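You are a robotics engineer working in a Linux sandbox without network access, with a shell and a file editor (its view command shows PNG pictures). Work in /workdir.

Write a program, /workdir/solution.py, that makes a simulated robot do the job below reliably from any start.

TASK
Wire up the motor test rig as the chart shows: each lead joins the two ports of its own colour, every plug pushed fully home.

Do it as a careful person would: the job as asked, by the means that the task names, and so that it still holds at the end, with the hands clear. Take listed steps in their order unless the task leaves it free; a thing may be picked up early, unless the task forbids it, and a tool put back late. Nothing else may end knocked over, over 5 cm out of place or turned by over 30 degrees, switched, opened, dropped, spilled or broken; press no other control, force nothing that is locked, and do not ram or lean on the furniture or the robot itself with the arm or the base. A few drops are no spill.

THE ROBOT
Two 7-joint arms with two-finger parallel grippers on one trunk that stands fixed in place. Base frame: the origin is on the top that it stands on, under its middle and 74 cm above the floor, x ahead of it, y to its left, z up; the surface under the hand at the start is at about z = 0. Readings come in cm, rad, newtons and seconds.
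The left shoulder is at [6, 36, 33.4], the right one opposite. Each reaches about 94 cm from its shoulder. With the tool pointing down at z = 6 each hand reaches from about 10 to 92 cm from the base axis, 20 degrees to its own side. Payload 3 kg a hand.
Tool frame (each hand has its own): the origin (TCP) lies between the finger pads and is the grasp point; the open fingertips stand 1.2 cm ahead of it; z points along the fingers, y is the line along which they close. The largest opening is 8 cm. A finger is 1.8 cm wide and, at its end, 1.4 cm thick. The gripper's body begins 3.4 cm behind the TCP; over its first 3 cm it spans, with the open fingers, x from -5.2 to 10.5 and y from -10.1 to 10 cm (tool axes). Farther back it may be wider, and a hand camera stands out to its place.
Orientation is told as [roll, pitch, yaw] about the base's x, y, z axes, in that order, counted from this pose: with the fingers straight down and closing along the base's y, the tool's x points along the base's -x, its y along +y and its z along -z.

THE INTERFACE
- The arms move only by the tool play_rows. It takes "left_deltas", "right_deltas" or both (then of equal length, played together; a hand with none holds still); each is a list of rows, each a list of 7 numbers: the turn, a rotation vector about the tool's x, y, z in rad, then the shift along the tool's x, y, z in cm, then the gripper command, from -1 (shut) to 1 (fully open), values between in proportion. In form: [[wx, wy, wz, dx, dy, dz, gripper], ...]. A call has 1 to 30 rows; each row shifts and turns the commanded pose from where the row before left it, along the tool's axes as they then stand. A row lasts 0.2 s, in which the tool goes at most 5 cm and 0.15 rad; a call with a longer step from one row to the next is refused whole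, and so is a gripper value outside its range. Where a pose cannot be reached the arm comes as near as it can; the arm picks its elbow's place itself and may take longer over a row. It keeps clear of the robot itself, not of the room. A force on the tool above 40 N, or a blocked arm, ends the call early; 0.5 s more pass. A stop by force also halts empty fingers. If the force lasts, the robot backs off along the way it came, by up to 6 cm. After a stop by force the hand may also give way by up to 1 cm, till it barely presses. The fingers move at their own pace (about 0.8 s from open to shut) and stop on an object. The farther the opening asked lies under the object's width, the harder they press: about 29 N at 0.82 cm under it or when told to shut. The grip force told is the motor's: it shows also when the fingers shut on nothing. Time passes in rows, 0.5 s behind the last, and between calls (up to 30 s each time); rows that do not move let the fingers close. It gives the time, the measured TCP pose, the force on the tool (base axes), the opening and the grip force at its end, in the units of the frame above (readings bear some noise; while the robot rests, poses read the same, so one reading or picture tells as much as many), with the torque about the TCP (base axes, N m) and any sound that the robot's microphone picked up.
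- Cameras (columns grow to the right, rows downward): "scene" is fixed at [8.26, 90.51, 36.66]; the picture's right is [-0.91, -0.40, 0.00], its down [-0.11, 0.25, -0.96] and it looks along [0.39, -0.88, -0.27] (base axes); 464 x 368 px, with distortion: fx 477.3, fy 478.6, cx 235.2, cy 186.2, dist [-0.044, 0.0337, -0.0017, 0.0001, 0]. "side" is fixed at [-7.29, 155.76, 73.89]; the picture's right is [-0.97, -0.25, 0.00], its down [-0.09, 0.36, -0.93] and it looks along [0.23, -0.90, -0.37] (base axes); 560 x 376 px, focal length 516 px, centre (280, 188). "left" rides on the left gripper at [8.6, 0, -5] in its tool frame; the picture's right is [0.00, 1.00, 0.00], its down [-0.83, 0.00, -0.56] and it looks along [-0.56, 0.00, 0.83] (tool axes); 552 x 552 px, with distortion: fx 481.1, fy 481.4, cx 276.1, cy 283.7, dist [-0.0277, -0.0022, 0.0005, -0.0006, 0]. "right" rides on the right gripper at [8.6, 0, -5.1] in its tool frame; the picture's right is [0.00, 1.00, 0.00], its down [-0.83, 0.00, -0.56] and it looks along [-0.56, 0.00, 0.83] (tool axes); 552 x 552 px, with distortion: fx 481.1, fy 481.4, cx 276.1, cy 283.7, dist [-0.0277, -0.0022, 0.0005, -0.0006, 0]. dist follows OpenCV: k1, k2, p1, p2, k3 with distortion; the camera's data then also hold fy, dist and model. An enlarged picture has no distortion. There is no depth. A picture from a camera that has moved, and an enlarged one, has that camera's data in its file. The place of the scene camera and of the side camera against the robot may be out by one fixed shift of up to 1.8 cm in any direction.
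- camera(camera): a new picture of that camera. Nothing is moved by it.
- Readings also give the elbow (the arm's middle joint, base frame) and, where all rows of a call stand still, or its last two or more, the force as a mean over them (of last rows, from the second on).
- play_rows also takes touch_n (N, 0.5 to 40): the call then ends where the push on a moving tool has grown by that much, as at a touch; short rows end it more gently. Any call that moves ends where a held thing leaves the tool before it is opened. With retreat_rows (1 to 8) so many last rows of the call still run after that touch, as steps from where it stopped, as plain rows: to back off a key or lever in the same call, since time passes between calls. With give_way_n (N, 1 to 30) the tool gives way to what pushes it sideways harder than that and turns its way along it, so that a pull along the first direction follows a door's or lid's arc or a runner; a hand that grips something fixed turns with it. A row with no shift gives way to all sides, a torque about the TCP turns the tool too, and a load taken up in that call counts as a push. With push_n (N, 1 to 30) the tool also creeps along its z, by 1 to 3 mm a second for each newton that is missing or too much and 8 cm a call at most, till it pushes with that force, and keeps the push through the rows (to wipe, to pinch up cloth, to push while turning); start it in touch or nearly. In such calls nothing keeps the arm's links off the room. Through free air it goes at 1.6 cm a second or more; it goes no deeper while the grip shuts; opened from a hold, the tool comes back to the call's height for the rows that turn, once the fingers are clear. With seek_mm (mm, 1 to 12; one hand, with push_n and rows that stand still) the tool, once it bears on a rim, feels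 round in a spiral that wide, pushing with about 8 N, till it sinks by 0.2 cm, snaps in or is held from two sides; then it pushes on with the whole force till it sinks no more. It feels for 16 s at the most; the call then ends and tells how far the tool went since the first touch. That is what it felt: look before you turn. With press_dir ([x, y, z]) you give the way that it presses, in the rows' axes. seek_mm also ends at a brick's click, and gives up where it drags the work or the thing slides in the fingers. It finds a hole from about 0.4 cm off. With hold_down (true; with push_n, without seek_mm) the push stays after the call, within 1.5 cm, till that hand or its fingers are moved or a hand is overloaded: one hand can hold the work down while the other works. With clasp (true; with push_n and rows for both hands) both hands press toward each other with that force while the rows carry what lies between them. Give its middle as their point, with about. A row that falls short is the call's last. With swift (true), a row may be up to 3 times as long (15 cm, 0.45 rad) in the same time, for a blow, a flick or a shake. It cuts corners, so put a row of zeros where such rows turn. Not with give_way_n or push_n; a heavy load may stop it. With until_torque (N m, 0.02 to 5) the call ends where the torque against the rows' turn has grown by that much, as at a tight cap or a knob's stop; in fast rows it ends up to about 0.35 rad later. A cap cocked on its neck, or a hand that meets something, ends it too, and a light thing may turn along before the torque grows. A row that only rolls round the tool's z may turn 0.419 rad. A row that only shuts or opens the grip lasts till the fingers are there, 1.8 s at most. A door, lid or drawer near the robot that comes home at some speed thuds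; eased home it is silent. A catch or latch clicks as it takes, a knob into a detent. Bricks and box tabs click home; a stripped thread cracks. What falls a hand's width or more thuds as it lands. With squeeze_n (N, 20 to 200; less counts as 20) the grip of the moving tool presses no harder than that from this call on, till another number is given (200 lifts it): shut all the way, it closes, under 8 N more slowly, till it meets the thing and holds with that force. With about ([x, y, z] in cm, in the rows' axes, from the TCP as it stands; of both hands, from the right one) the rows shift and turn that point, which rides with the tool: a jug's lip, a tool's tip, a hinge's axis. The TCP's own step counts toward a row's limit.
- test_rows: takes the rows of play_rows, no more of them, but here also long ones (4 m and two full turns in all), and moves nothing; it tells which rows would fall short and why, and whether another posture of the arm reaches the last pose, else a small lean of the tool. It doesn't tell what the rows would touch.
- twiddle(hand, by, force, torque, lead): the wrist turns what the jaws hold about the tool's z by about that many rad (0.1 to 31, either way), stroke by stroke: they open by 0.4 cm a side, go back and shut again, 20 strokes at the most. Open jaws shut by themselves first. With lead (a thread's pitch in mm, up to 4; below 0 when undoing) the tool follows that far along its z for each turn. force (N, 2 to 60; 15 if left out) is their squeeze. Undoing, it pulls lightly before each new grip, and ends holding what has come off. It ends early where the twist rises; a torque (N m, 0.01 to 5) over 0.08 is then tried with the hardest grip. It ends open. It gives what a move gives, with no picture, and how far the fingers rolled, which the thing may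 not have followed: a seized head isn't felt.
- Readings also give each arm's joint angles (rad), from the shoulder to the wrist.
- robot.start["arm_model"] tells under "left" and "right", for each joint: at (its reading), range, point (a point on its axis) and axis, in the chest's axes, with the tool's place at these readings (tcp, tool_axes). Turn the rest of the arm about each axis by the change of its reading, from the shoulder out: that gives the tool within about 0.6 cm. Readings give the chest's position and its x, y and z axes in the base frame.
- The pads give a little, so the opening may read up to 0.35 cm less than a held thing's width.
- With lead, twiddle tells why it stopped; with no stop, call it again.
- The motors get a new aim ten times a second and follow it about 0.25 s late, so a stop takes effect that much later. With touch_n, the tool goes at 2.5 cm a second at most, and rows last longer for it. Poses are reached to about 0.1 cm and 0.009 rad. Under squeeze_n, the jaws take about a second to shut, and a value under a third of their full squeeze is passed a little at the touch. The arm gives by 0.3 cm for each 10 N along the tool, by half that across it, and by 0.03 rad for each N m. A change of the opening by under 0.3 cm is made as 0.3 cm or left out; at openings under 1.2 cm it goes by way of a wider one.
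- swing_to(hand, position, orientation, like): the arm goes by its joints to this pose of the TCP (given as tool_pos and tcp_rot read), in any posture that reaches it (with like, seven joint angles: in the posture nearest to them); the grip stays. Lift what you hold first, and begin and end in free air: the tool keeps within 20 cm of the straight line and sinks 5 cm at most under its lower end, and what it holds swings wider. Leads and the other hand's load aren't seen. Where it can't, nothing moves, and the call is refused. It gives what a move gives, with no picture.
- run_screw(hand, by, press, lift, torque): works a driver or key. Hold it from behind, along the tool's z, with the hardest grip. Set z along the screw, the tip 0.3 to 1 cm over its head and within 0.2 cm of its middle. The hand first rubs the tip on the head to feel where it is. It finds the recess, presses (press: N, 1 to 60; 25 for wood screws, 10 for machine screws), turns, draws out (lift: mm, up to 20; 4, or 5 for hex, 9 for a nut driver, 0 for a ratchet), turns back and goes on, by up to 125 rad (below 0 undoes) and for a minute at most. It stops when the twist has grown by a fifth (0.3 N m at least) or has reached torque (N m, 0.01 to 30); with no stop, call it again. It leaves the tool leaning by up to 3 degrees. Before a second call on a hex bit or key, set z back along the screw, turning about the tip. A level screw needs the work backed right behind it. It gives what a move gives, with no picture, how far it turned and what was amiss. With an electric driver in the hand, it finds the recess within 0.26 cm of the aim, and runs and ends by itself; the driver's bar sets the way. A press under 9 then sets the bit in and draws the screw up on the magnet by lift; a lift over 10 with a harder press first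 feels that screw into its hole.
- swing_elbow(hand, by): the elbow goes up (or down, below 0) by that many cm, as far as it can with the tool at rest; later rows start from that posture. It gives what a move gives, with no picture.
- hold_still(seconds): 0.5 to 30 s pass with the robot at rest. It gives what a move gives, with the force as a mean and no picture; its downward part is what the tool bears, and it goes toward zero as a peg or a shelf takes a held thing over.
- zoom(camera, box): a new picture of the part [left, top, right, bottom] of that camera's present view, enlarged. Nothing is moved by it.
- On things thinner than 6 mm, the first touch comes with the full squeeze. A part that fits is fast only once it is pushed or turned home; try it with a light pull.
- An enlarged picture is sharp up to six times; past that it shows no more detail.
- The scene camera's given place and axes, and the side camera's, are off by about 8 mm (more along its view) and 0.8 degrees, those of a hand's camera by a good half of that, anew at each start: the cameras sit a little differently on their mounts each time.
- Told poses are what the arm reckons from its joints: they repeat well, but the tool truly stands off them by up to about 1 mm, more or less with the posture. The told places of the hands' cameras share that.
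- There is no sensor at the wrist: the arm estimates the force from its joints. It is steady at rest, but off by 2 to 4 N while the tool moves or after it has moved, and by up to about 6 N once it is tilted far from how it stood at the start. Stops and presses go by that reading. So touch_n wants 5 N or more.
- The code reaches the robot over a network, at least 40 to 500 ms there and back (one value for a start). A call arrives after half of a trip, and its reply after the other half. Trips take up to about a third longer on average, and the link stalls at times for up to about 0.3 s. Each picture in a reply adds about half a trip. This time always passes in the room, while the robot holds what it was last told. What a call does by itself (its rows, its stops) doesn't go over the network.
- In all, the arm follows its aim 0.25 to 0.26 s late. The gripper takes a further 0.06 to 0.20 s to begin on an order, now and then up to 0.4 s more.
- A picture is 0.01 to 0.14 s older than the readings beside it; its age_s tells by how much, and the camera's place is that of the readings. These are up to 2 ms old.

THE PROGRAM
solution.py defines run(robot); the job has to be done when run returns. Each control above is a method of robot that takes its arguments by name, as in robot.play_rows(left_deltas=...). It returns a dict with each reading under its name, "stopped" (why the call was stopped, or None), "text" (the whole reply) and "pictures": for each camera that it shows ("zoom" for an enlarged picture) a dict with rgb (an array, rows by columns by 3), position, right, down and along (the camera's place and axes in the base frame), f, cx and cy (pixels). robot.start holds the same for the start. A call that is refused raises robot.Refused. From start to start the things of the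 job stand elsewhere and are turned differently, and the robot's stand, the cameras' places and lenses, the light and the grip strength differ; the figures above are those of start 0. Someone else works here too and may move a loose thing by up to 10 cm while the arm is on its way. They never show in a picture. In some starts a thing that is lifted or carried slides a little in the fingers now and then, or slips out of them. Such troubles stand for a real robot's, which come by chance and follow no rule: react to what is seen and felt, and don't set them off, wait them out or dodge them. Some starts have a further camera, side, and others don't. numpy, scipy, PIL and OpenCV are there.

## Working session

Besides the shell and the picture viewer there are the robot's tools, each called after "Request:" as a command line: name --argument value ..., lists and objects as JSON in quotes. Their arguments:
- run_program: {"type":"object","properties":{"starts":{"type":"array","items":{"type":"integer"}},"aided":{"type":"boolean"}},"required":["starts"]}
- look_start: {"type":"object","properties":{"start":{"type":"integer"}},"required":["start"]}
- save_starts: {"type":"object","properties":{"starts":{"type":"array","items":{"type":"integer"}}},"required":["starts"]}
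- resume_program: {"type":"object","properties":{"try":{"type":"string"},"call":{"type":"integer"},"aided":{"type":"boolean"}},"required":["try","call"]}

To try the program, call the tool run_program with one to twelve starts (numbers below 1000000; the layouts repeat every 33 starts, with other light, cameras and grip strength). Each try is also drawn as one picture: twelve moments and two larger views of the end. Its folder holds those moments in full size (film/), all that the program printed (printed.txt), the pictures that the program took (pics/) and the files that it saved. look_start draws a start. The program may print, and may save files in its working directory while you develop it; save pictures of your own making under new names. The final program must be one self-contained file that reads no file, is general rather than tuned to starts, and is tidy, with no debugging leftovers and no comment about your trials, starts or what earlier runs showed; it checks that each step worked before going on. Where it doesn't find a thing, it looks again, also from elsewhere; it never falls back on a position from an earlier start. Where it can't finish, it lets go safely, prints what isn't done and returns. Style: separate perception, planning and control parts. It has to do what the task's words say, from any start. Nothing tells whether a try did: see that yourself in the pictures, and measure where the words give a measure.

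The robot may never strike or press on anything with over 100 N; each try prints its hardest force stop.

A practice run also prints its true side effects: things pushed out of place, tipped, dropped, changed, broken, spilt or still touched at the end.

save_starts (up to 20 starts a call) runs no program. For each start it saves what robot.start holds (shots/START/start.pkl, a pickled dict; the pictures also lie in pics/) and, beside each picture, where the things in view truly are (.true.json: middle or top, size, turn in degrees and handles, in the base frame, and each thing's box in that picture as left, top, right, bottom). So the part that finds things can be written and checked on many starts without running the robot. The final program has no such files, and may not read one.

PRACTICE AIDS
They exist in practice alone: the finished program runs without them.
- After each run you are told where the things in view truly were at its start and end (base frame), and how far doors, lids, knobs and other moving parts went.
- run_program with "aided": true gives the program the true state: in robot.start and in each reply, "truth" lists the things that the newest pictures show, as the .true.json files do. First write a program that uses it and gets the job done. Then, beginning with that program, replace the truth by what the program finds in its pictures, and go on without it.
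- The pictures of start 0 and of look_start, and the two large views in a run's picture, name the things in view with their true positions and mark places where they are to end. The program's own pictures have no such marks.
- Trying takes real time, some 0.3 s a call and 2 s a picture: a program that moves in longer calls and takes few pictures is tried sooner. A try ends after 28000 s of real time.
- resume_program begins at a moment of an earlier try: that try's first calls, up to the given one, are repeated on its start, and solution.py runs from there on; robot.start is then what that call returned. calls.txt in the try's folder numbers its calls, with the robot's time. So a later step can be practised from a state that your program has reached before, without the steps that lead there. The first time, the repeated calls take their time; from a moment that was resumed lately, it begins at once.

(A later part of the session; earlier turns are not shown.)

View /workdir/dev/a.png

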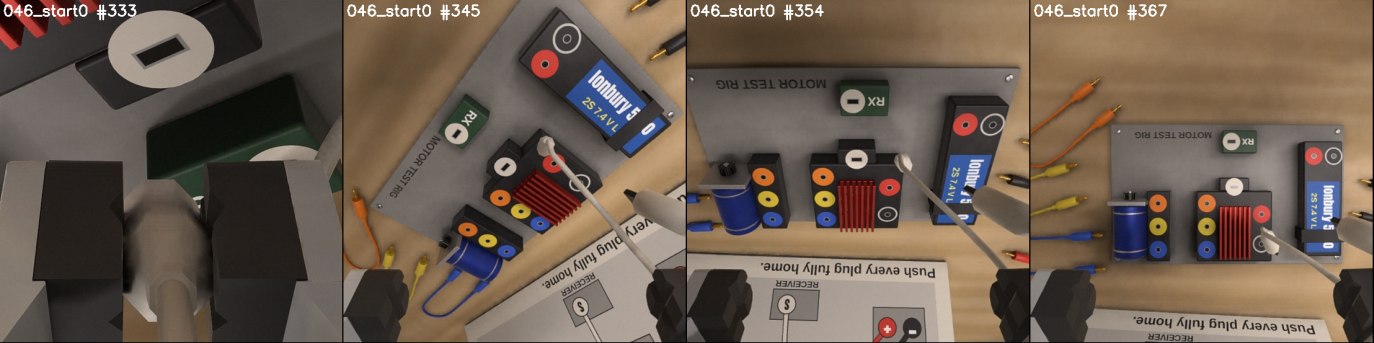

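```bash
cd /workdir && cp -r src dev/bak/src_047 && wc -l src/*.py && cat src/a_geometry.py src/b_things.py
```

```text
   111 src/a_geometry.py
    55 src/b_things.py
    77 src/c_vision.py
   104 src/d1_rig.py
   119 src/d2_colours.py
   252 src/d3_plugs.py
   128 src/e_arm.py
   195 src/f_room.py
   464 src/g_plans.py
    98 src/h1_hands.py
    35 src/h2_eyes.py
   485 src/i_job.py
  2123 total
import contextlib
import itertools
from collections import namedtuple

import cv2
import numpy as np
from scipy.optimize import least_squares
from scipy.spatial.transform import Rotation

# =============================================================================
# Geometry (cm, rad; a pose is a 4 x 4 matrix, and most helpers take stacks)
# =============================================================================

DEG = np.pi / 180
UP = np.array([0.0, 0.0, 1.0])
TOOL_DOWN = np.diag([-1.0, 1.0, -1.0])
HANDS = ("left", "right")


class Trouble(Exception):
    """A step did not work out; the job decides how to go on."""


class NoGrasp(Trouble):
    """A lead lies so that no plug of it can be taken."""


def other(hand):
    return "left" if hand == "right" else "right"


def ranked(options):
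    """The options that will do, the cheapest first."""
    return sorted((option for option in options if np.isfinite(option[0])), key=lambda option: option[0])


def unit(v):
    v = np.asarray(v, float)
    return v / np.maximum(np.linalg.norm(v, axis=-1, keepdims=True), 1e-9)


def length(v):
    return np.linalg.norm(v, axis=-1)


def flat(angle):
    """The level unit vector at this angle from the base's x."""
    return np.array([np.cos(angle), np.sin(angle), 0.0])


def make_pose(position=(0, 0, 0), axes=np.eye(3)):
    pose = np.eye(4)
    pose[:3, :3], pose[:3, 3] = axes, position
    return pose


def small_pose(values):
    return make_pose(values[:3], Rotation.from_rotvec(values[3:]).as_matrix())


def turn(axis, angle):
    return make_pose(axes=Rotation.from_euler(axis, angle).as_matrix())


def tool_pose(position, yaw, pitch=0.0, roll=0.0):
    """Yaw 0 has the hand's camera toward the robot; pitch over 0 lifts the camera."""
    return make_pose(position, Rotation.from_euler("xyz", [roll, pitch, yaw]).as_matrix() @ TOOL_DOWN)


def shifted(pose, by):
    pose = np.array(pose)
    pose[..., :3, 3] += by
    return pose


def tilted(pose, spin):
    """The pose turned where it stands, by a rotation vector in the base frame."""
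    return make_pose(pose[:3, 3], Rotation.from_rotvec(spin).as_matrix() @ pose[:3, :3])


def backed(pose, by):
    """The pose drawn back along its own z."""
    return shifted(pose, -by * pose[..., :3, 2])


def apply(pose, points):
    return np.asarray(points, float) @ np.swapaxes(pose[..., :3, :3], -1, -2) + (
        pose[..., None, :3, 3] if np.ndim(points) > 1 else pose[..., :3, 3])


def inverse(pose):
    return np.linalg.inv(pose)


def angle_between(a, b):
    return np.arccos(np.clip(((a[..., :3, :3] * b[..., :3, :3]).sum((-1, -2)) - 1) / 2, -1, 1))


def straight(a, b, step, turn_step=0.1):
    """Poses from a (left out) to b, on a line and about one axis."""
    spin = Rotation.from_matrix(b[:3, :3] @ a[:3, :3].T).as_rotvec()
    shift = b[:3, 3] - a[:3, 3]
    count = int(np.ceil(max(length(shift) / step, length(spin) / turn_step, 1e-3)))
    return np.array([make_pose(a[:3, 3] + s * shift, Rotation.from_rotvec(s * spin).as_matrix() @ a[:3, :3])
                     for s in np.arange(1, count + 1) / count])


def box_distance(points, low, high):
    """Signed distance from points to an axis-parallel box."""
    outside = np.maximum(np.subtract(low, points), np.subtract(points, high))
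    return length(np.maximum(outside, 0)) + np.minimum(outside.max(-1), 0)
# =============================================================================
# The things of the job
# =============================================================================

CABLE_LENGTH = 22.0
DISC_RADIUS = 1.07
BLADE_WIDTH, BLADE_THICKNESS = 0.8, 0.25
COLOURS = ("white", "orange", "blue", "yellow", "black", "red")

# The ports' usual colours and their places on the rig, whose origin lies on the table.
PORTS = [("blue", (2.82, -5.94, 2.65)), ("yellow", (0, -5.94, 2.65)), ("orange", (-2.82, -5.94, 2.65)),
         ("blue", (2.82, 0, 2.65)), ("yellow", (0, 0, 2.65)), ("orange", (-2.82, 0, 2.65)),
         ("black", (2.11, 6.65, 2.65)), ("red", (-1.52, 6.65, 2.65)), ("white", (-4.84, 3.33, 2.65)),
         ("white", (-10.37, 3.02, 2.15)), ("red", (-8.57, 12.88, 2.96)), ("black", (-8.57, 15.29, 2.96))]
PORT_PLACES = np.array([place for _, place in PORTS])

# Low and high corners of the rig's parts.
RIG_PLATE = ((-12.7, -12.2, 0), (5.2, 17.8, 0.5))
RIG_PARTS = [((-4.2, -7.2, 0), (4.2, -4.7, 2.65)),      # motor terminals
             ((-3.0, -11.4, 0), (4.1, -7.2, 4.1)),      # motor
             ((-4.4, -11.9, 0), (-2.7, -7.2, 4.5)),     # motor mount
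             ((-4.3, -1.2, 0), (4.2, 7.9, 2.65)),       # controller
             ((-5.9, 1.5, 0), (-4.2, 5.1, 2.65)),       # its signal socket
             ((-2.4, 1.5, 0), (3.8, 5.2, 3.25)),        # its heat sink
             ((-11.6, 1.8, 0), (-8.9, 6.1, 2.15)),      # receiver
             ((-10.4, 11.6, 0), (3.9, 16.7, 3.1))]      # battery

CHART_WIDTH, CHART_HEIGHT, CHART_DEPTH, CHART_LEAN = 42.0, 26.5, 19.5, 25 * DEG


class PlugShape:
    """A plug's measures back from its tip. Its frame lies at the tip, with z along the pin
    and x along the wide side of a flat blade."""

    def __init__(self, colour):
        self.colour, self.keyed = colour, colour == "white"
        self.pin_colour = "black" if self.keyed else "brass"
        self.pin, self.radius = (0.92, 0.6) if self.keyed else (1.38, 0.55)
        self.pin_radius = 0.125 if self.keyed else 0.2
        self.shoulder = self.pin + 2.47
        self.middle = (self.pin + self.shoulder) / 2
        self.neck = self.shoulder + 0.43
        self.end = self.neck + 0.43

    @staticmethod
    def points(poses, *behind):
        return apply(poses, [(0, 0, -s) for s in behind])

    def centre(self, poses):
        return apply(poses, (0, 0, -self.middle))

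    def nudge(self, values):
        """A shift along the plug's x, y and z, and a turn about x, y and maybe z through the body's middle."""
        middle = make_pose((0, 0, -self.middle))
        return middle @ small_pose(np.r_[values, 0][:6]) @ inverse(middle)
```

```bash
cd /workdir && cat src/i_job.py
```

```text
# =============================================================================
# The job
# =============================================================================

# The leans about the tool's axes, in degrees, through which a binding blade is rocked.
ROCKING = ((0, 0, 0), (0, 4, 0), (0, -4, 0), (3, 0, 3), (-3, 0, -3), (0, 9, 0), (0, -9, 0), (-3, 0, 5), (3, 0, -5), (0, 0, 0))


class Job:
    ROUNDS, ATTEMPTS = 3, 6

    def __init__(self, robot):
        self.hands, self.room, self.floor = Hands(robot), Room(), Floor()
        self.planner = Planner(robot.start, self.room, self.floor)
        self.arms = self.planner.arms
        self.eyes = Eyes(self.hands, self.arms)
        self.rigs = {}          # the rig's pose as each arm reckons it
        self.ports = {}         # colour: its two ports, the outer one first
        self.spots = {}         # colour: where its lead was last seen or left
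        self.loads = {}         # hand: what it holds

    def wire_up(self):
        self.study_rig()
        self.survey()
        for _ in range(self.ROUNDS):
            for colour in COLOURS:
                self.wire(colour)
            self.check_ports()
            if all(map(self.wired, COLOURS)):
                break

    def wired(self, colour):
        return all(port in self.room.seated for port in self.ports[colour])

    def wire(self, colour):
        """Plug in both ends of a lead, starting a plug anew after each trouble."""
        troubles, step = 0, self.connect
        while not self.wired(colour) and troubles < self.ATTEMPTS:
            try:
                step(self.errand(colour))
                step = self.connect
            except Trouble as trouble:
                print(f"{colour} lead: {trouble}")
                troubles += 1
                step = self.rearrange if isinstance(trouble, NoGrasp) else self.connect
                self.recover()
            if self.hands.pops:
                self.check_ports()

    def errand(self, colour):
        first, second = sorted(self.ports[colour], key=lambda port: port in self.room.seated)
        return self.planner.errand(PlugShape(colour), first, second if second in self.room.seated else None)

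    def connect(self, errand):
        giver = self.pick_up(errand)
        self.hand_over(giver, errand)
        self.plug_in(other(giver), errand)

    def rearrange(self, errand):
        """Lay a lead whose plugs cannot be taken down anew."""
        if errand.anchor is None:
            hand = self.pinch_up(errand.shape)
            self.set_down(hand)
            self.rest(hand)
        else:
            self.planner.note_mishap(self.spots[errand.shape.colour])
            hand, errand = self.unplug(errand.shape, errand.anchor_port)
            self.plug_in(hand, errand)

    def recover(self):
        """Put down what is still held, and bring both hands back."""
        for hand in sorted(HANDS, key=lambda hand: hand in self.loads):
            for step in (self.set_down, self.let_go, self.rest):
                try:
                    step(hand)
                except Trouble as trouble:
                    print(trouble)

    # --- moving ------------------------------------------------------------------------------------

    def go(self, hand, joints, load=None):
        """Swing to the posture; tells whether there was a way."""
        if np.abs(self.hands.joints(hand) - joints).max() < 0.02:
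            return True
        way = self.planner.route(hand, self.hands.state(), joints, load)
        for posture in way or ():
            self.hands.swing(hand, self.arms[hand], posture)
        return way is not None

    def go_to_any(self, hand, poses, dislike=0.0):
        joints, _, cost = self.planner.approaches(hand, np.array(poses), self.hands.width(hand),
                                                  near=self.hands.joints(hand))
        cost = cost + dislike
        cost[~self.planner.clear_of_partner(hand, joints, 8, self.hands.joints(other(hand)))] = np.inf
        return any(self.go(hand, joints[i]) for i in np.argsort(cost)[:3] if np.isfinite(cost[i]))

    def rest(self, hand):
        if not self.go(hand, self.planner.rests[hand]):
            raise Trouble(f"the {hand} arm found no way back")

    def look_at(self, hand, point, distance):
        ways = np.array(list(itertools.product((0, -40, 40, -80, 80), (0, -14, 12)))) * DEG
        poses = [viewing_pose(point, distance, yaw, STRAIGHT_DOWN + lean) for yaw, lean in ways]
        return self.go_to_any(hand, poses, np.abs(ways) @ (0.3, 4))

    # --- getting to know the bench -----------------------------------------------------------------

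    def study_rig(self):
        for hand in HANDS:
            pose = self.hands.pose(hand)
            self.hands.slide(hand, shifted(pose, max(36 - pose[2, 3], 0.1) * UP), 4)
        self.rest("right")
        for place in ((35, 3, 0), (25, 12, 0), (40, 18, 0), (35, -12, 0), (20, -5, 0)):
            if self.look_at("left", np.array(place), 44):
                self.room.rig = find_rig(self.eyes.view("left"))
                if self.room.rig is not None:
                    break
        else:
            raise Trouble("the rig was not found")
        for hand in HANDS:
            self.study_camera(hand)
            self.rest(hand)

    def study_camera(self, hand):
        """See the ports from several sides, to learn the camera's mount and colours and the rig's pose."""
        middle, views = apply(self.room.rig, (-3.5, 3, 2.6)), []
        for distance, yaw, pitch in ((38, 0, 34), (27, 0, 5), (27, 50, 5), (27, 95, 0), (27, 95, 28), (27, 140, 30)):
            if self.go_to_any(hand, [viewing_pose(middle, distance + more, -self.arms[hand].side * yaw * DEG, pitch * DEG)
                                     for more in (0, 6)], (0, 1)):
                views.append(self.eyes.view(hand))
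        self.eyes.mounts[hand], self.rigs[hand] = calibrate(views, self.room.rig)
        self.room.rig = self.rigs[hand]
        self.eyes.palettes[hand] = palette = Palette(views[0], self.room.rig)
        names = [palette.port_colour(views[0], place) for place in apply(self.room.rig, PORT_PLACES)]
        if all(names.count(colour) == 2 for colour in COLOURS):
            outward = np.argsort(-length(PORT_PLACES - (0, 3, 0)))
            self.ports = {colour: [port for port in outward if names[port] == colour] for colour in COLOURS}

    def survey(self):
        """Look the whole bench over for the chart and the loose leads."""
        views = []
        for hand in HANDS:
            for x, y in ((15, 19), (40, 22)):
                if self.look_at(hand, np.array([x, self.arms[hand].side * y, 0]), 46):
                    views.append(self.eyes.view(hand))
                    self.floor.take_in(views[-1], self.room)
            self.rest(hand)
        if self.room.chart is None:
            self.room.chart = find_chart(self.floor)
        for colour in COLOURS:
            shape = PlugShape(colour)
            if not any(port in self.room.seated for port in self.ports[colour]):
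                found = distinct([plug for view in views for plug in find_plugs(view, shape, self.room)], shape)
                places = [shape.centre(plug) for _, plug in found[:1]] + [p for p, _ in self.floor.strands(colour)]
                self.spots.update({colour: place for place in places[:1]})

    def check_ports(self):
        self.hands.pops = 0
        self.rest("right")
        for yaw in (-50, -100, 0):
            if self.go_to_any("left", [viewing_pose(apply(self.room.rig, (-3.5, 4, 3)), 29, yaw * DEG, 0)]):
                self.hands.fingers("left", 8)
                self.port_views = getattr(self, "port_views", []) + [self.eyes.view("left")] + [
                    self.eyes.close_view("left", apply(self.room.rig, place), 14) for place in ((0, -2, 3), (-4, 9, 3))]
        self.rest("left")

    # --- taking a lead up --------------------------------------------------------------------------

    def look_for(self, errand):
        """Find the lead's loose plugs from above: the hand that sees them, and each (score, pose)."""
        shape = errand.shape
        for attempt in range(3):
            if attempt == 2 and errand.anchor is None or shape.colour not in self.spots:
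                self.survey()
            spot = self.spots.get(shape.colour, self.room.port(errand.port))
            if errand.anchor is not None and attempt:
                spot = errand.anchor + (3 - 2 * attempt) * 5 * np.cross(UP, unit(spot - errand.anchor))
            hand = "left" if spot[1] > 0 else "right"
            self.rest(other(hand))
            self.hands.fingers(hand, 8)
            if self.look_at(hand, spot * (1, 1, 0), 34 + 5 * attempt):
                view = self.eyes.view(hand)
                self.floor.take_in(view, self.room)
                found = [(score, plug) for score, plug in find_plugs(view, shape, self.room)
                         if errand.anchor is None or length(plug[:3, 3] - errand.anchor) < CABLE_LENGTH + 3]
                if found:
                    self.spots[shape.colour] = shape.centre(found[0][1])
                    return hand, found[:2]
        raise NoGrasp("no loose plug was found")

    def look_from_side(self, hand, shape, plug):
        """A close view of a lying plug from its side, in a list that is empty if there is no way to one."""
        middle, yaw = shape.centre(plug), np.arctan2(plug[1, 2], plug[0, 2])
        ways = np.array(list(itertools.product((-90, 90), (0, -25, 25, -50, 50), (0, 10), (26, 33))))
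        poses = np.array([viewing_pose(middle, far, yaw + (side + off) * DEG, pitch * DEG)
                          for side, off, pitch, far in ways])
        rays = middle + np.arange(2, 14, 2)[:, None, None] * unit((poses @ CAMERA)[:, :3, 3] - middle)
        hidden = 5 * (self.room.distance(rays).min(0) < 0.5) + (self.room.loop_distance(rays).min(0) < 0)
        found = self.go_to_any(hand, poses, np.abs(ways) @ (0, 0.03, 0.08, 0.08) + hidden)
        return [self.eyes.close_view(hand, middle + UP, 10)] if found else []

    def choose_pick(self, errand):
        """The best grasp, with its plug, the roll of that plug's blade, and the side to which the cable bends."""
        shape = errand.shape
        hand, found = self.look_for(errand)
        for _, plug, above in ranked((min((pick.cost for pick in self.planner.picks(shape, plug)), default=50) - 5 * score,
                                      plug, self.eyes.close_view(hand, shape.centre(plug), 10)) for score, plug in found):
            views = [above] + self.look_from_side(hand, shape, plug)
            plug, fit = locate_resting_plug(views, shape, plug, self.room)
            if fit > 0.4:
                roll = turn("z", resting_roll(views, shape, plug) if shape.keyed else 0)
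                curl = self.floor.curl(shape, plug) * (errand.anchor is None)
                for pick in self.planner.useful_picks(errand, plug @ roll, curl):
                    return pick, plug, roll, curl
        raise NoGrasp("no plug can be taken where it lies")

    def pick_up(self, errand):
        """Take a plug by its front end, across the fingers; tells with which hand."""
        shape = errand.shape
        pick, plug, roll, curl = self.choose_pick(errand)
        with self.planner.venture(pick.pose[:3, 3]):
            self.hover(pick)
            near = self.eyes.close_view(pick.hand, shape.points(plug, 2.0)[0], 7)
            plug, (fit,) = fit_plug([near], [1e-3], shape, plug, (0.03, 0.3, 0.2, 0.1, 0.02))
            if fit < 0.4:
                raise Trouble("the plug is not where it was seen")
            for play in (0.1, 0.0, -0.1):
                pose = self.planner.front_grasp(shape, plug, *pick.way, play)
                if pose is not None:
                    break
            else:
                raise Trouble("there is no room for the fingers")
            self.grasp(pick.hand, pose, PICK_OPENING, (0.8, 1.35))
        hold = centred(inverse(self.hands.pose(pick.hand)) @ plug @ roll)
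        self.take_up(pick.hand, Load(shape, hold, errand.anchor, curl @ pose[:3, :3]))
        return pick.hand

    def pinch_up(self, shape):
        """Take a loose lead by any part of it; tells with which hand."""
        picks = self.planner.pinches(shape.colour)
        if not picks:
            raise Trouble("no part of it can be taken")
        pick = picks[0]
        with self.planner.venture(pick.pose[:3, 3]):
            self.hover(pick)
            self.grasp(pick.hand, pick.pose, PINCH_OPENING, (0.15, 1.6))
        self.take_up(pick.hand, Load(shape, make_pose((0, 0, 0.9)) @ turn("y", 90 * DEG)))
        return pick.hand

    def unplug(self, shape, port):
        """Draw a plug out of its port again; gives the hand that holds it and the errand back."""
        hand, load = self.grasp_standing(shape, port)
        self.hands.shift(hand, 2.5 * UP, 0.25)
        self.hands.pops = 0
        del self.room.seated[port]
        self.take_up(hand, load, 0.8 * (self.spots[shape.colour] - self.room.port(port)) * (1, 1, 0))
        return hand, self.planner.errand(shape, port, None)

    def grasp_standing(self, shape, port):
        """Take hold of the plug that stands in the port, with its cable out between the fingers."""
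        cable = self.room.seated.pop(port)
        options = self.planner.standing_grasps(shape, port, cable)
        self.room.seated[port] = cable
        for _, hand, grip, way in options[:4]:
            self.rest(other(hand))
            self.hands.fingers(hand, RELEASE_OPENING + 1)
            if self.go(hand, way.hover):
                self.room.rig = self.rigs[hand]
                seat = seated_pose(self.room.rig, port, shape)
                pose = seat @ turn("z", way.roll) @ inverse(grip)
                self.grasp(hand, pose, RELEASE_OPENING, (0.8, 1.35), 2.3)
                return hand, Load(shape, inverse(pose) @ seat, None, cable @ pose[:3, :3])
        raise Trouble("there is no way to the plug in its port")

    def hover(self, pick):
        self.rest(other(pick.hand))
        self.hands.fingers(pick.hand, PICK_OPENING + 1.5)
        if not self.go(pick.hand, pick.hover):
            raise Trouble("there is no way to the lead")

    def grasp(self, hand, pose, opening, widths, slow=1.0):
        """Come in along the fingers and shut them; what they hold has to be as wide as expected."""
        self.hands.opening[hand] = opening
        self.hands.slide(hand, backed(pose, slow), 1.2)
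        self.hands.slide(hand, pose, 0.4)
        self.hands.fingers(hand, 0)
        if not widths[0] < self.hands.width(hand) < widths[1]:
            raise Trouble("the grasp missed")

    def take_up(self, hand, load, toward=np.zeros(3)):
        self.loads[hand] = load
        self.floor.forget(load.shape.colour)
        pose = self.hands.pose(hand)
        _, top, _ = self.planner.lift(hand, self.hands.joints(hand), pose, load, toward)
        rise = min(top[2, 3] - pose[2, 3], 3)
        self.hands.trace(hand, [shifted(pose, rise * UP), top], 1.5)

    # --- passing a plug on -------------------------------------------------------------------------

    def hand_over(self, giver, errand):
        """Pass the plug to the other hand, which takes it from behind, pointing along the fingers."""
        shape, taker, load = errand.shape, other(giver), self.loads[giver]
        grip, insertions = self.planner.takers_grip(taker, errand)
        for meeting in self.planner.meetings(giver, self.hands.joints(giver), load, errand, grip, insertions)[:6]:
            if self.go(giver, meeting.giving, load):
                self.hands.fingers(taker, TAKE_OPENING)
                if self.go(taker, meeting.hover):
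                    break
        else:
            raise Trouble("the hands cannot meet")
        view = self.eyes.grip_view(taker, giver, shape.centre(load.hold), 7)
        seen, fit = track_plug(view, 0.1, shape, load.hold, (0.2, 0.02, 0.15, 0.02, 0.15))
        pose = self.hands.pose(giver) @ (seen if fit > 0.5 else load.hold) @ turn("z", meeting.roll) @ inverse(grip)
        self.grasp(taker, pose, TAKE_OPENING, (0.8, 1.35))
        hold = grip @ turn("z", -meeting.roll if shape.keyed else 0)
        self.loads = {taker: Load(shape, hold, load.anchor, meeting.curl)}
        self.hands.fingers(giver, PICK_OPENING + 1)
        self.hands.slide(giver, backed(self.hands.pose(giver), HOVER))
        self.rest(giver)
        self.measure_hold(taker)

    def measure_hold(self, hand):
        """See how the plug sits in the fingers."""
        load, shape = self.loads[hand], self.loads[hand].shape
        view = self.eyes.grip_view(hand, hand, shape.points(load.hold, 1.8)[0], 5)
        hold, fit = track_plug(view, 0.03, shape, load.hold, (0.25, 0.1, 0.25, 0.01, 0.1))
        if shape.keyed:
            blade, blade_fit = track_blade([view], shape, hold)
            hold = blade if blade_fit > 0.6 else hold
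        if fit < 0.4 or hold[2, 2] < np.cos(22 * DEG):
            raise Trouble("the plug sits badly in the fingers")
        load.hold = centred(hold)

    # --- plugging in and putting down --------------------------------------------------------------

    def plug_in(self, hand, errand):
        shape, load, self.room.rig = errand.shape, self.loads[hand], self.rigs[hand]
        ways = self.planner.insertions(hand, errand, load.hold, (0, np.pi) if shape.keyed else ROLLS,
                                       self.hands.joints(hand), load.curl)
        way = self.lay_down(hand, errand, ways) if load.anchor is None else self.go_over_port(hand, ways)
        (self.push_blade_home if shape.keyed else self.push_pin_home)(hand, errand, way.roll)
        self.room.seated[errand.port] = BEARINGS[bearing_of(self.hands.pose(hand)[:3, :3] @ load.curl)]
        if load.anchor is not None:
            self.room.loops.append(self.ports[shape.colour])
        del self.loads[hand]
        self.let_go(hand)
        self.rest(hand)

    def go_over_port(self, hand, ways):
        """Go to the first of the insertions to which there is a way, and give it."""
        for way in ways[:4]:
            if self.go(hand, way.hover, self.loads[hand]):
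                return way
        raise Trouble("there is no way to the port")

    def lay_down(self, hand, errand, ways):
        """Go to the port so that the lead's other plug comes to lie beside the rig; gives the insertion."""
        load = self.loads[hand]
        for first, poses, way in itertools.islice(self.planner.lay_downs(hand, errand, ways, load.curl), 4):
            if self.go(hand, first, load):
                out = unit((poses[0] - way.pose)[:3, 3] * (1, 1, 0))
                self.hands.trace(hand, poses[1:], 1.2)
                self.planner.note_laying(errand.port, out)
                self.spots[load.shape.colour] = self.room.port(errand.port) + 12 * out
                return way
        raise Trouble("there is no way to lay the lead down")

    def push_pin_home(self, hand, errand, roll):
        """Feel for the hole and push till the plug snaps in, coming from another side each time."""
        load, port = self.loads[hand], self.room.port(errand.port)
        seat = seated_pose(self.room.rig, errand.port, errand.shape) @ turn("z", roll)
        favoured = unit((self.spots[errand.shape.colour] - port if load.anchor is None else port - load.anchor) * (1, 1, 0))
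        for shifts in itertools.islice(self.planner.entries(errand, load, seat @ inverse(load.hold), favoured), 5):
            self.hands.trace(hand, [shifted(seat @ inverse(load.hold), by) for by in shifts], 0.6)
            if self.hands.press(hand, 30, seek_mm=4):
                return
            self.hands.slide(hand, shifted(seat @ inverse(load.hold), HOVER * UP), 1.0)
            self.measure_hold(hand)
        raise Trouble("the plug did not snap in")

    def push_blade_home(self, hand, errand, roll):
        """Line the blade up with its slot, tap about for that, and push till the plug snaps in."""
        for _ in range(4):
            mouth = self.line_up_blade(hand, errand, roll)
            if self.tap_for_slot(hand, mouth) and self.rock_home(hand):
                return
            self.hands.shift(hand, 3.5 * UP, 1.0)
            self.measure_hold(hand)
        raise Trouble("the plug did not snap in")

    def line_up_blade(self, hand, errand, roll):
        """Measure the blade in the fingers against several backgrounds, and the port from close by.
        Gives the plug's pose with its tip in the slot's mouth."""
        load, shape, views = self.loads[hand], errand.shape, []
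        mouth = shifted(seated_pose(self.room.rig, errand.port, shape), shape.pin * UP)
        for height in (7.5, 5, 2.5):
            self.hands.slide(hand, shifted(mouth @ turn("z", roll) @ inverse(load.hold), height * UP))
            views.append(self.eyes.grip_view(hand, hand, load.hold[:3, 3], 4))
        hold, fit = track_blade(views, shape, load.hold)
        load.hold = hold if fit > 0.58 else load.hold
        self.hands.shift(hand, 1.5 * UP)
        ways = [way for half in (0, np.pi)
                for way in self.planner.insertions(hand, errand, load.hold, [roll + half], self.hands.joints(hand))]
        mouth = mouth @ turn("z", self.go_over_port(hand, ways).roll)
        self.hands.slide(hand, shifted(mouth @ inverse(load.hold), 2.5 * UP))
        place = mouth[:3, 3]
        disc = locate_discs(self.eyes.close_view(hand, place, 5), place[None], 0.2)[0]
        return shifted(mouth, disc - place) if length(disc - place) < 0.3 else mouth

    def tap(self, hand, plug):
        """Set the held plug down lightly at this pose; gives where it came to rest."""
        load, now = self.loads[hand], self.hands.pose(hand)
        goal = plug @ inverse(load.hold)
        self.hands.trace(hand, [shifted(now, ((goal - now)[2, 3] + 0.5) * UP), shifted(goal, 0.5 * UP),
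                                shifted(goal, 0.3 * UP)], 0.7)
        self.hands.touch(hand, shifted(goal, -0.9 * UP))
        return self.hands.pose(hand) @ load.hold

    def tap_for_slot(self, hand, mouth):
        """Tap till the blade sinks into the slot; tells whether it did.

        The picture leaves the tip's place open along the line of sight, which a tap beside the slot settles."""
        load, search = self.loads[hand], SlotSearch(mouth)
        tip = self.tap(hand, shifted(mouth @ make_pose((0, 0.6, 0)), 0.3 * UP))[:3, 3]
        sight = tip - (self.hands.pose(hand) @ CAMERA)[:3, 3]
        load.hold = shifted(load.hold, (mouth[2, 3] - tip[2]) * sight / sight[2] @ self.hands.pose(hand)[:3, :3])
        for _ in range(9):
            plug = self.tap(hand, search.best())
            if plug[2, 3] < mouth[2, 3] - 0.22:
                return True
            search.rule_out(plug)
        return False

    def rock_home(self, hand):
        """Push on a blade that has entered its slot, rocking it where it binds; tells whether it snapped in."""
        tip, leaning, snapped = self.loads[hand].hold[:3, 3], np.zeros(3), self.hands.heard("snap")
        for lean in np.array(ROCKING) * DEG:
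            if snapped:
                break
            snapped, leaning = self.hands.rock(hand, 24, lean - leaning, tip), lean
        return self.hands.press(hand, 30, seek_mm=1) or snapped

    def set_down(self, hand):
        """Lay what the hand holds on a bare part of the table, and let go of it there."""
        load = self.loads.pop(hand, None)
        if load is None:
            return
        self.spots[load.shape.colour] = self.hands.pose(hand)[:3, 3]
        if self.hands.width(hand) > 0.12:
            self.take_up(hand, load)
            del self.loads[hand]
            for first, poses in itertools.islice(self.planner.set_downs(hand, self.hands.joints(hand), load), 4):
                if self.go(hand, first, load):
                    self.spots[load.shape.colour] = (0.3 * poses[0] + 0.7 * poses[-1])[:3, 3]
                    self.hands.trace(hand, poses[1:], 1.2)
                    break
            self.let_go(hand)

    def let_go(self, hand):
        """Open the fingers and draw back; they open wide as soon as they can, to shed the cable."""
        if self.hands.opening[hand] > 5 or np.abs(self.hands.joints(hand) - self.planner.rests[hand]).max() < 0.1:
            return
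        self.hands.fingers(hand, max(self.hands.opening[hand], RELEASE_OPENING))
        self.hands.slide(hand, backed(self.hands.pose(hand), 2.3), 0.8)
        while self.planner.finger_clearance(self.hands.pose(hand), 6) < 0.1:
            self.hands.shift(hand, 1.5 * UP, 0.8)
        self.hands.fingers(hand, 6)
        self.hands.slide(hand, backed(self.hands.pose(hand), 6))


def centred(hold):
    """The hold once the fingers have pressed the plug into their middle plane."""
    along = hold[:3, 2]
    return shifted(tilted(hold, np.cross(along, unit(along * (1, 0, 1)))), (0, -hold[1, 3], 0))


def run(robot):
    job = Job(robot)
    try:
        job.wire_up()
    except Trouble as trouble:
        print(trouble)
        job.recover()
    missing = [colour for colour in COLOURS if not job.ports or not job.wired(colour)]
    print(f"Not wired: {', '.join(missing)}." if missing else "All leads are wired.")
```

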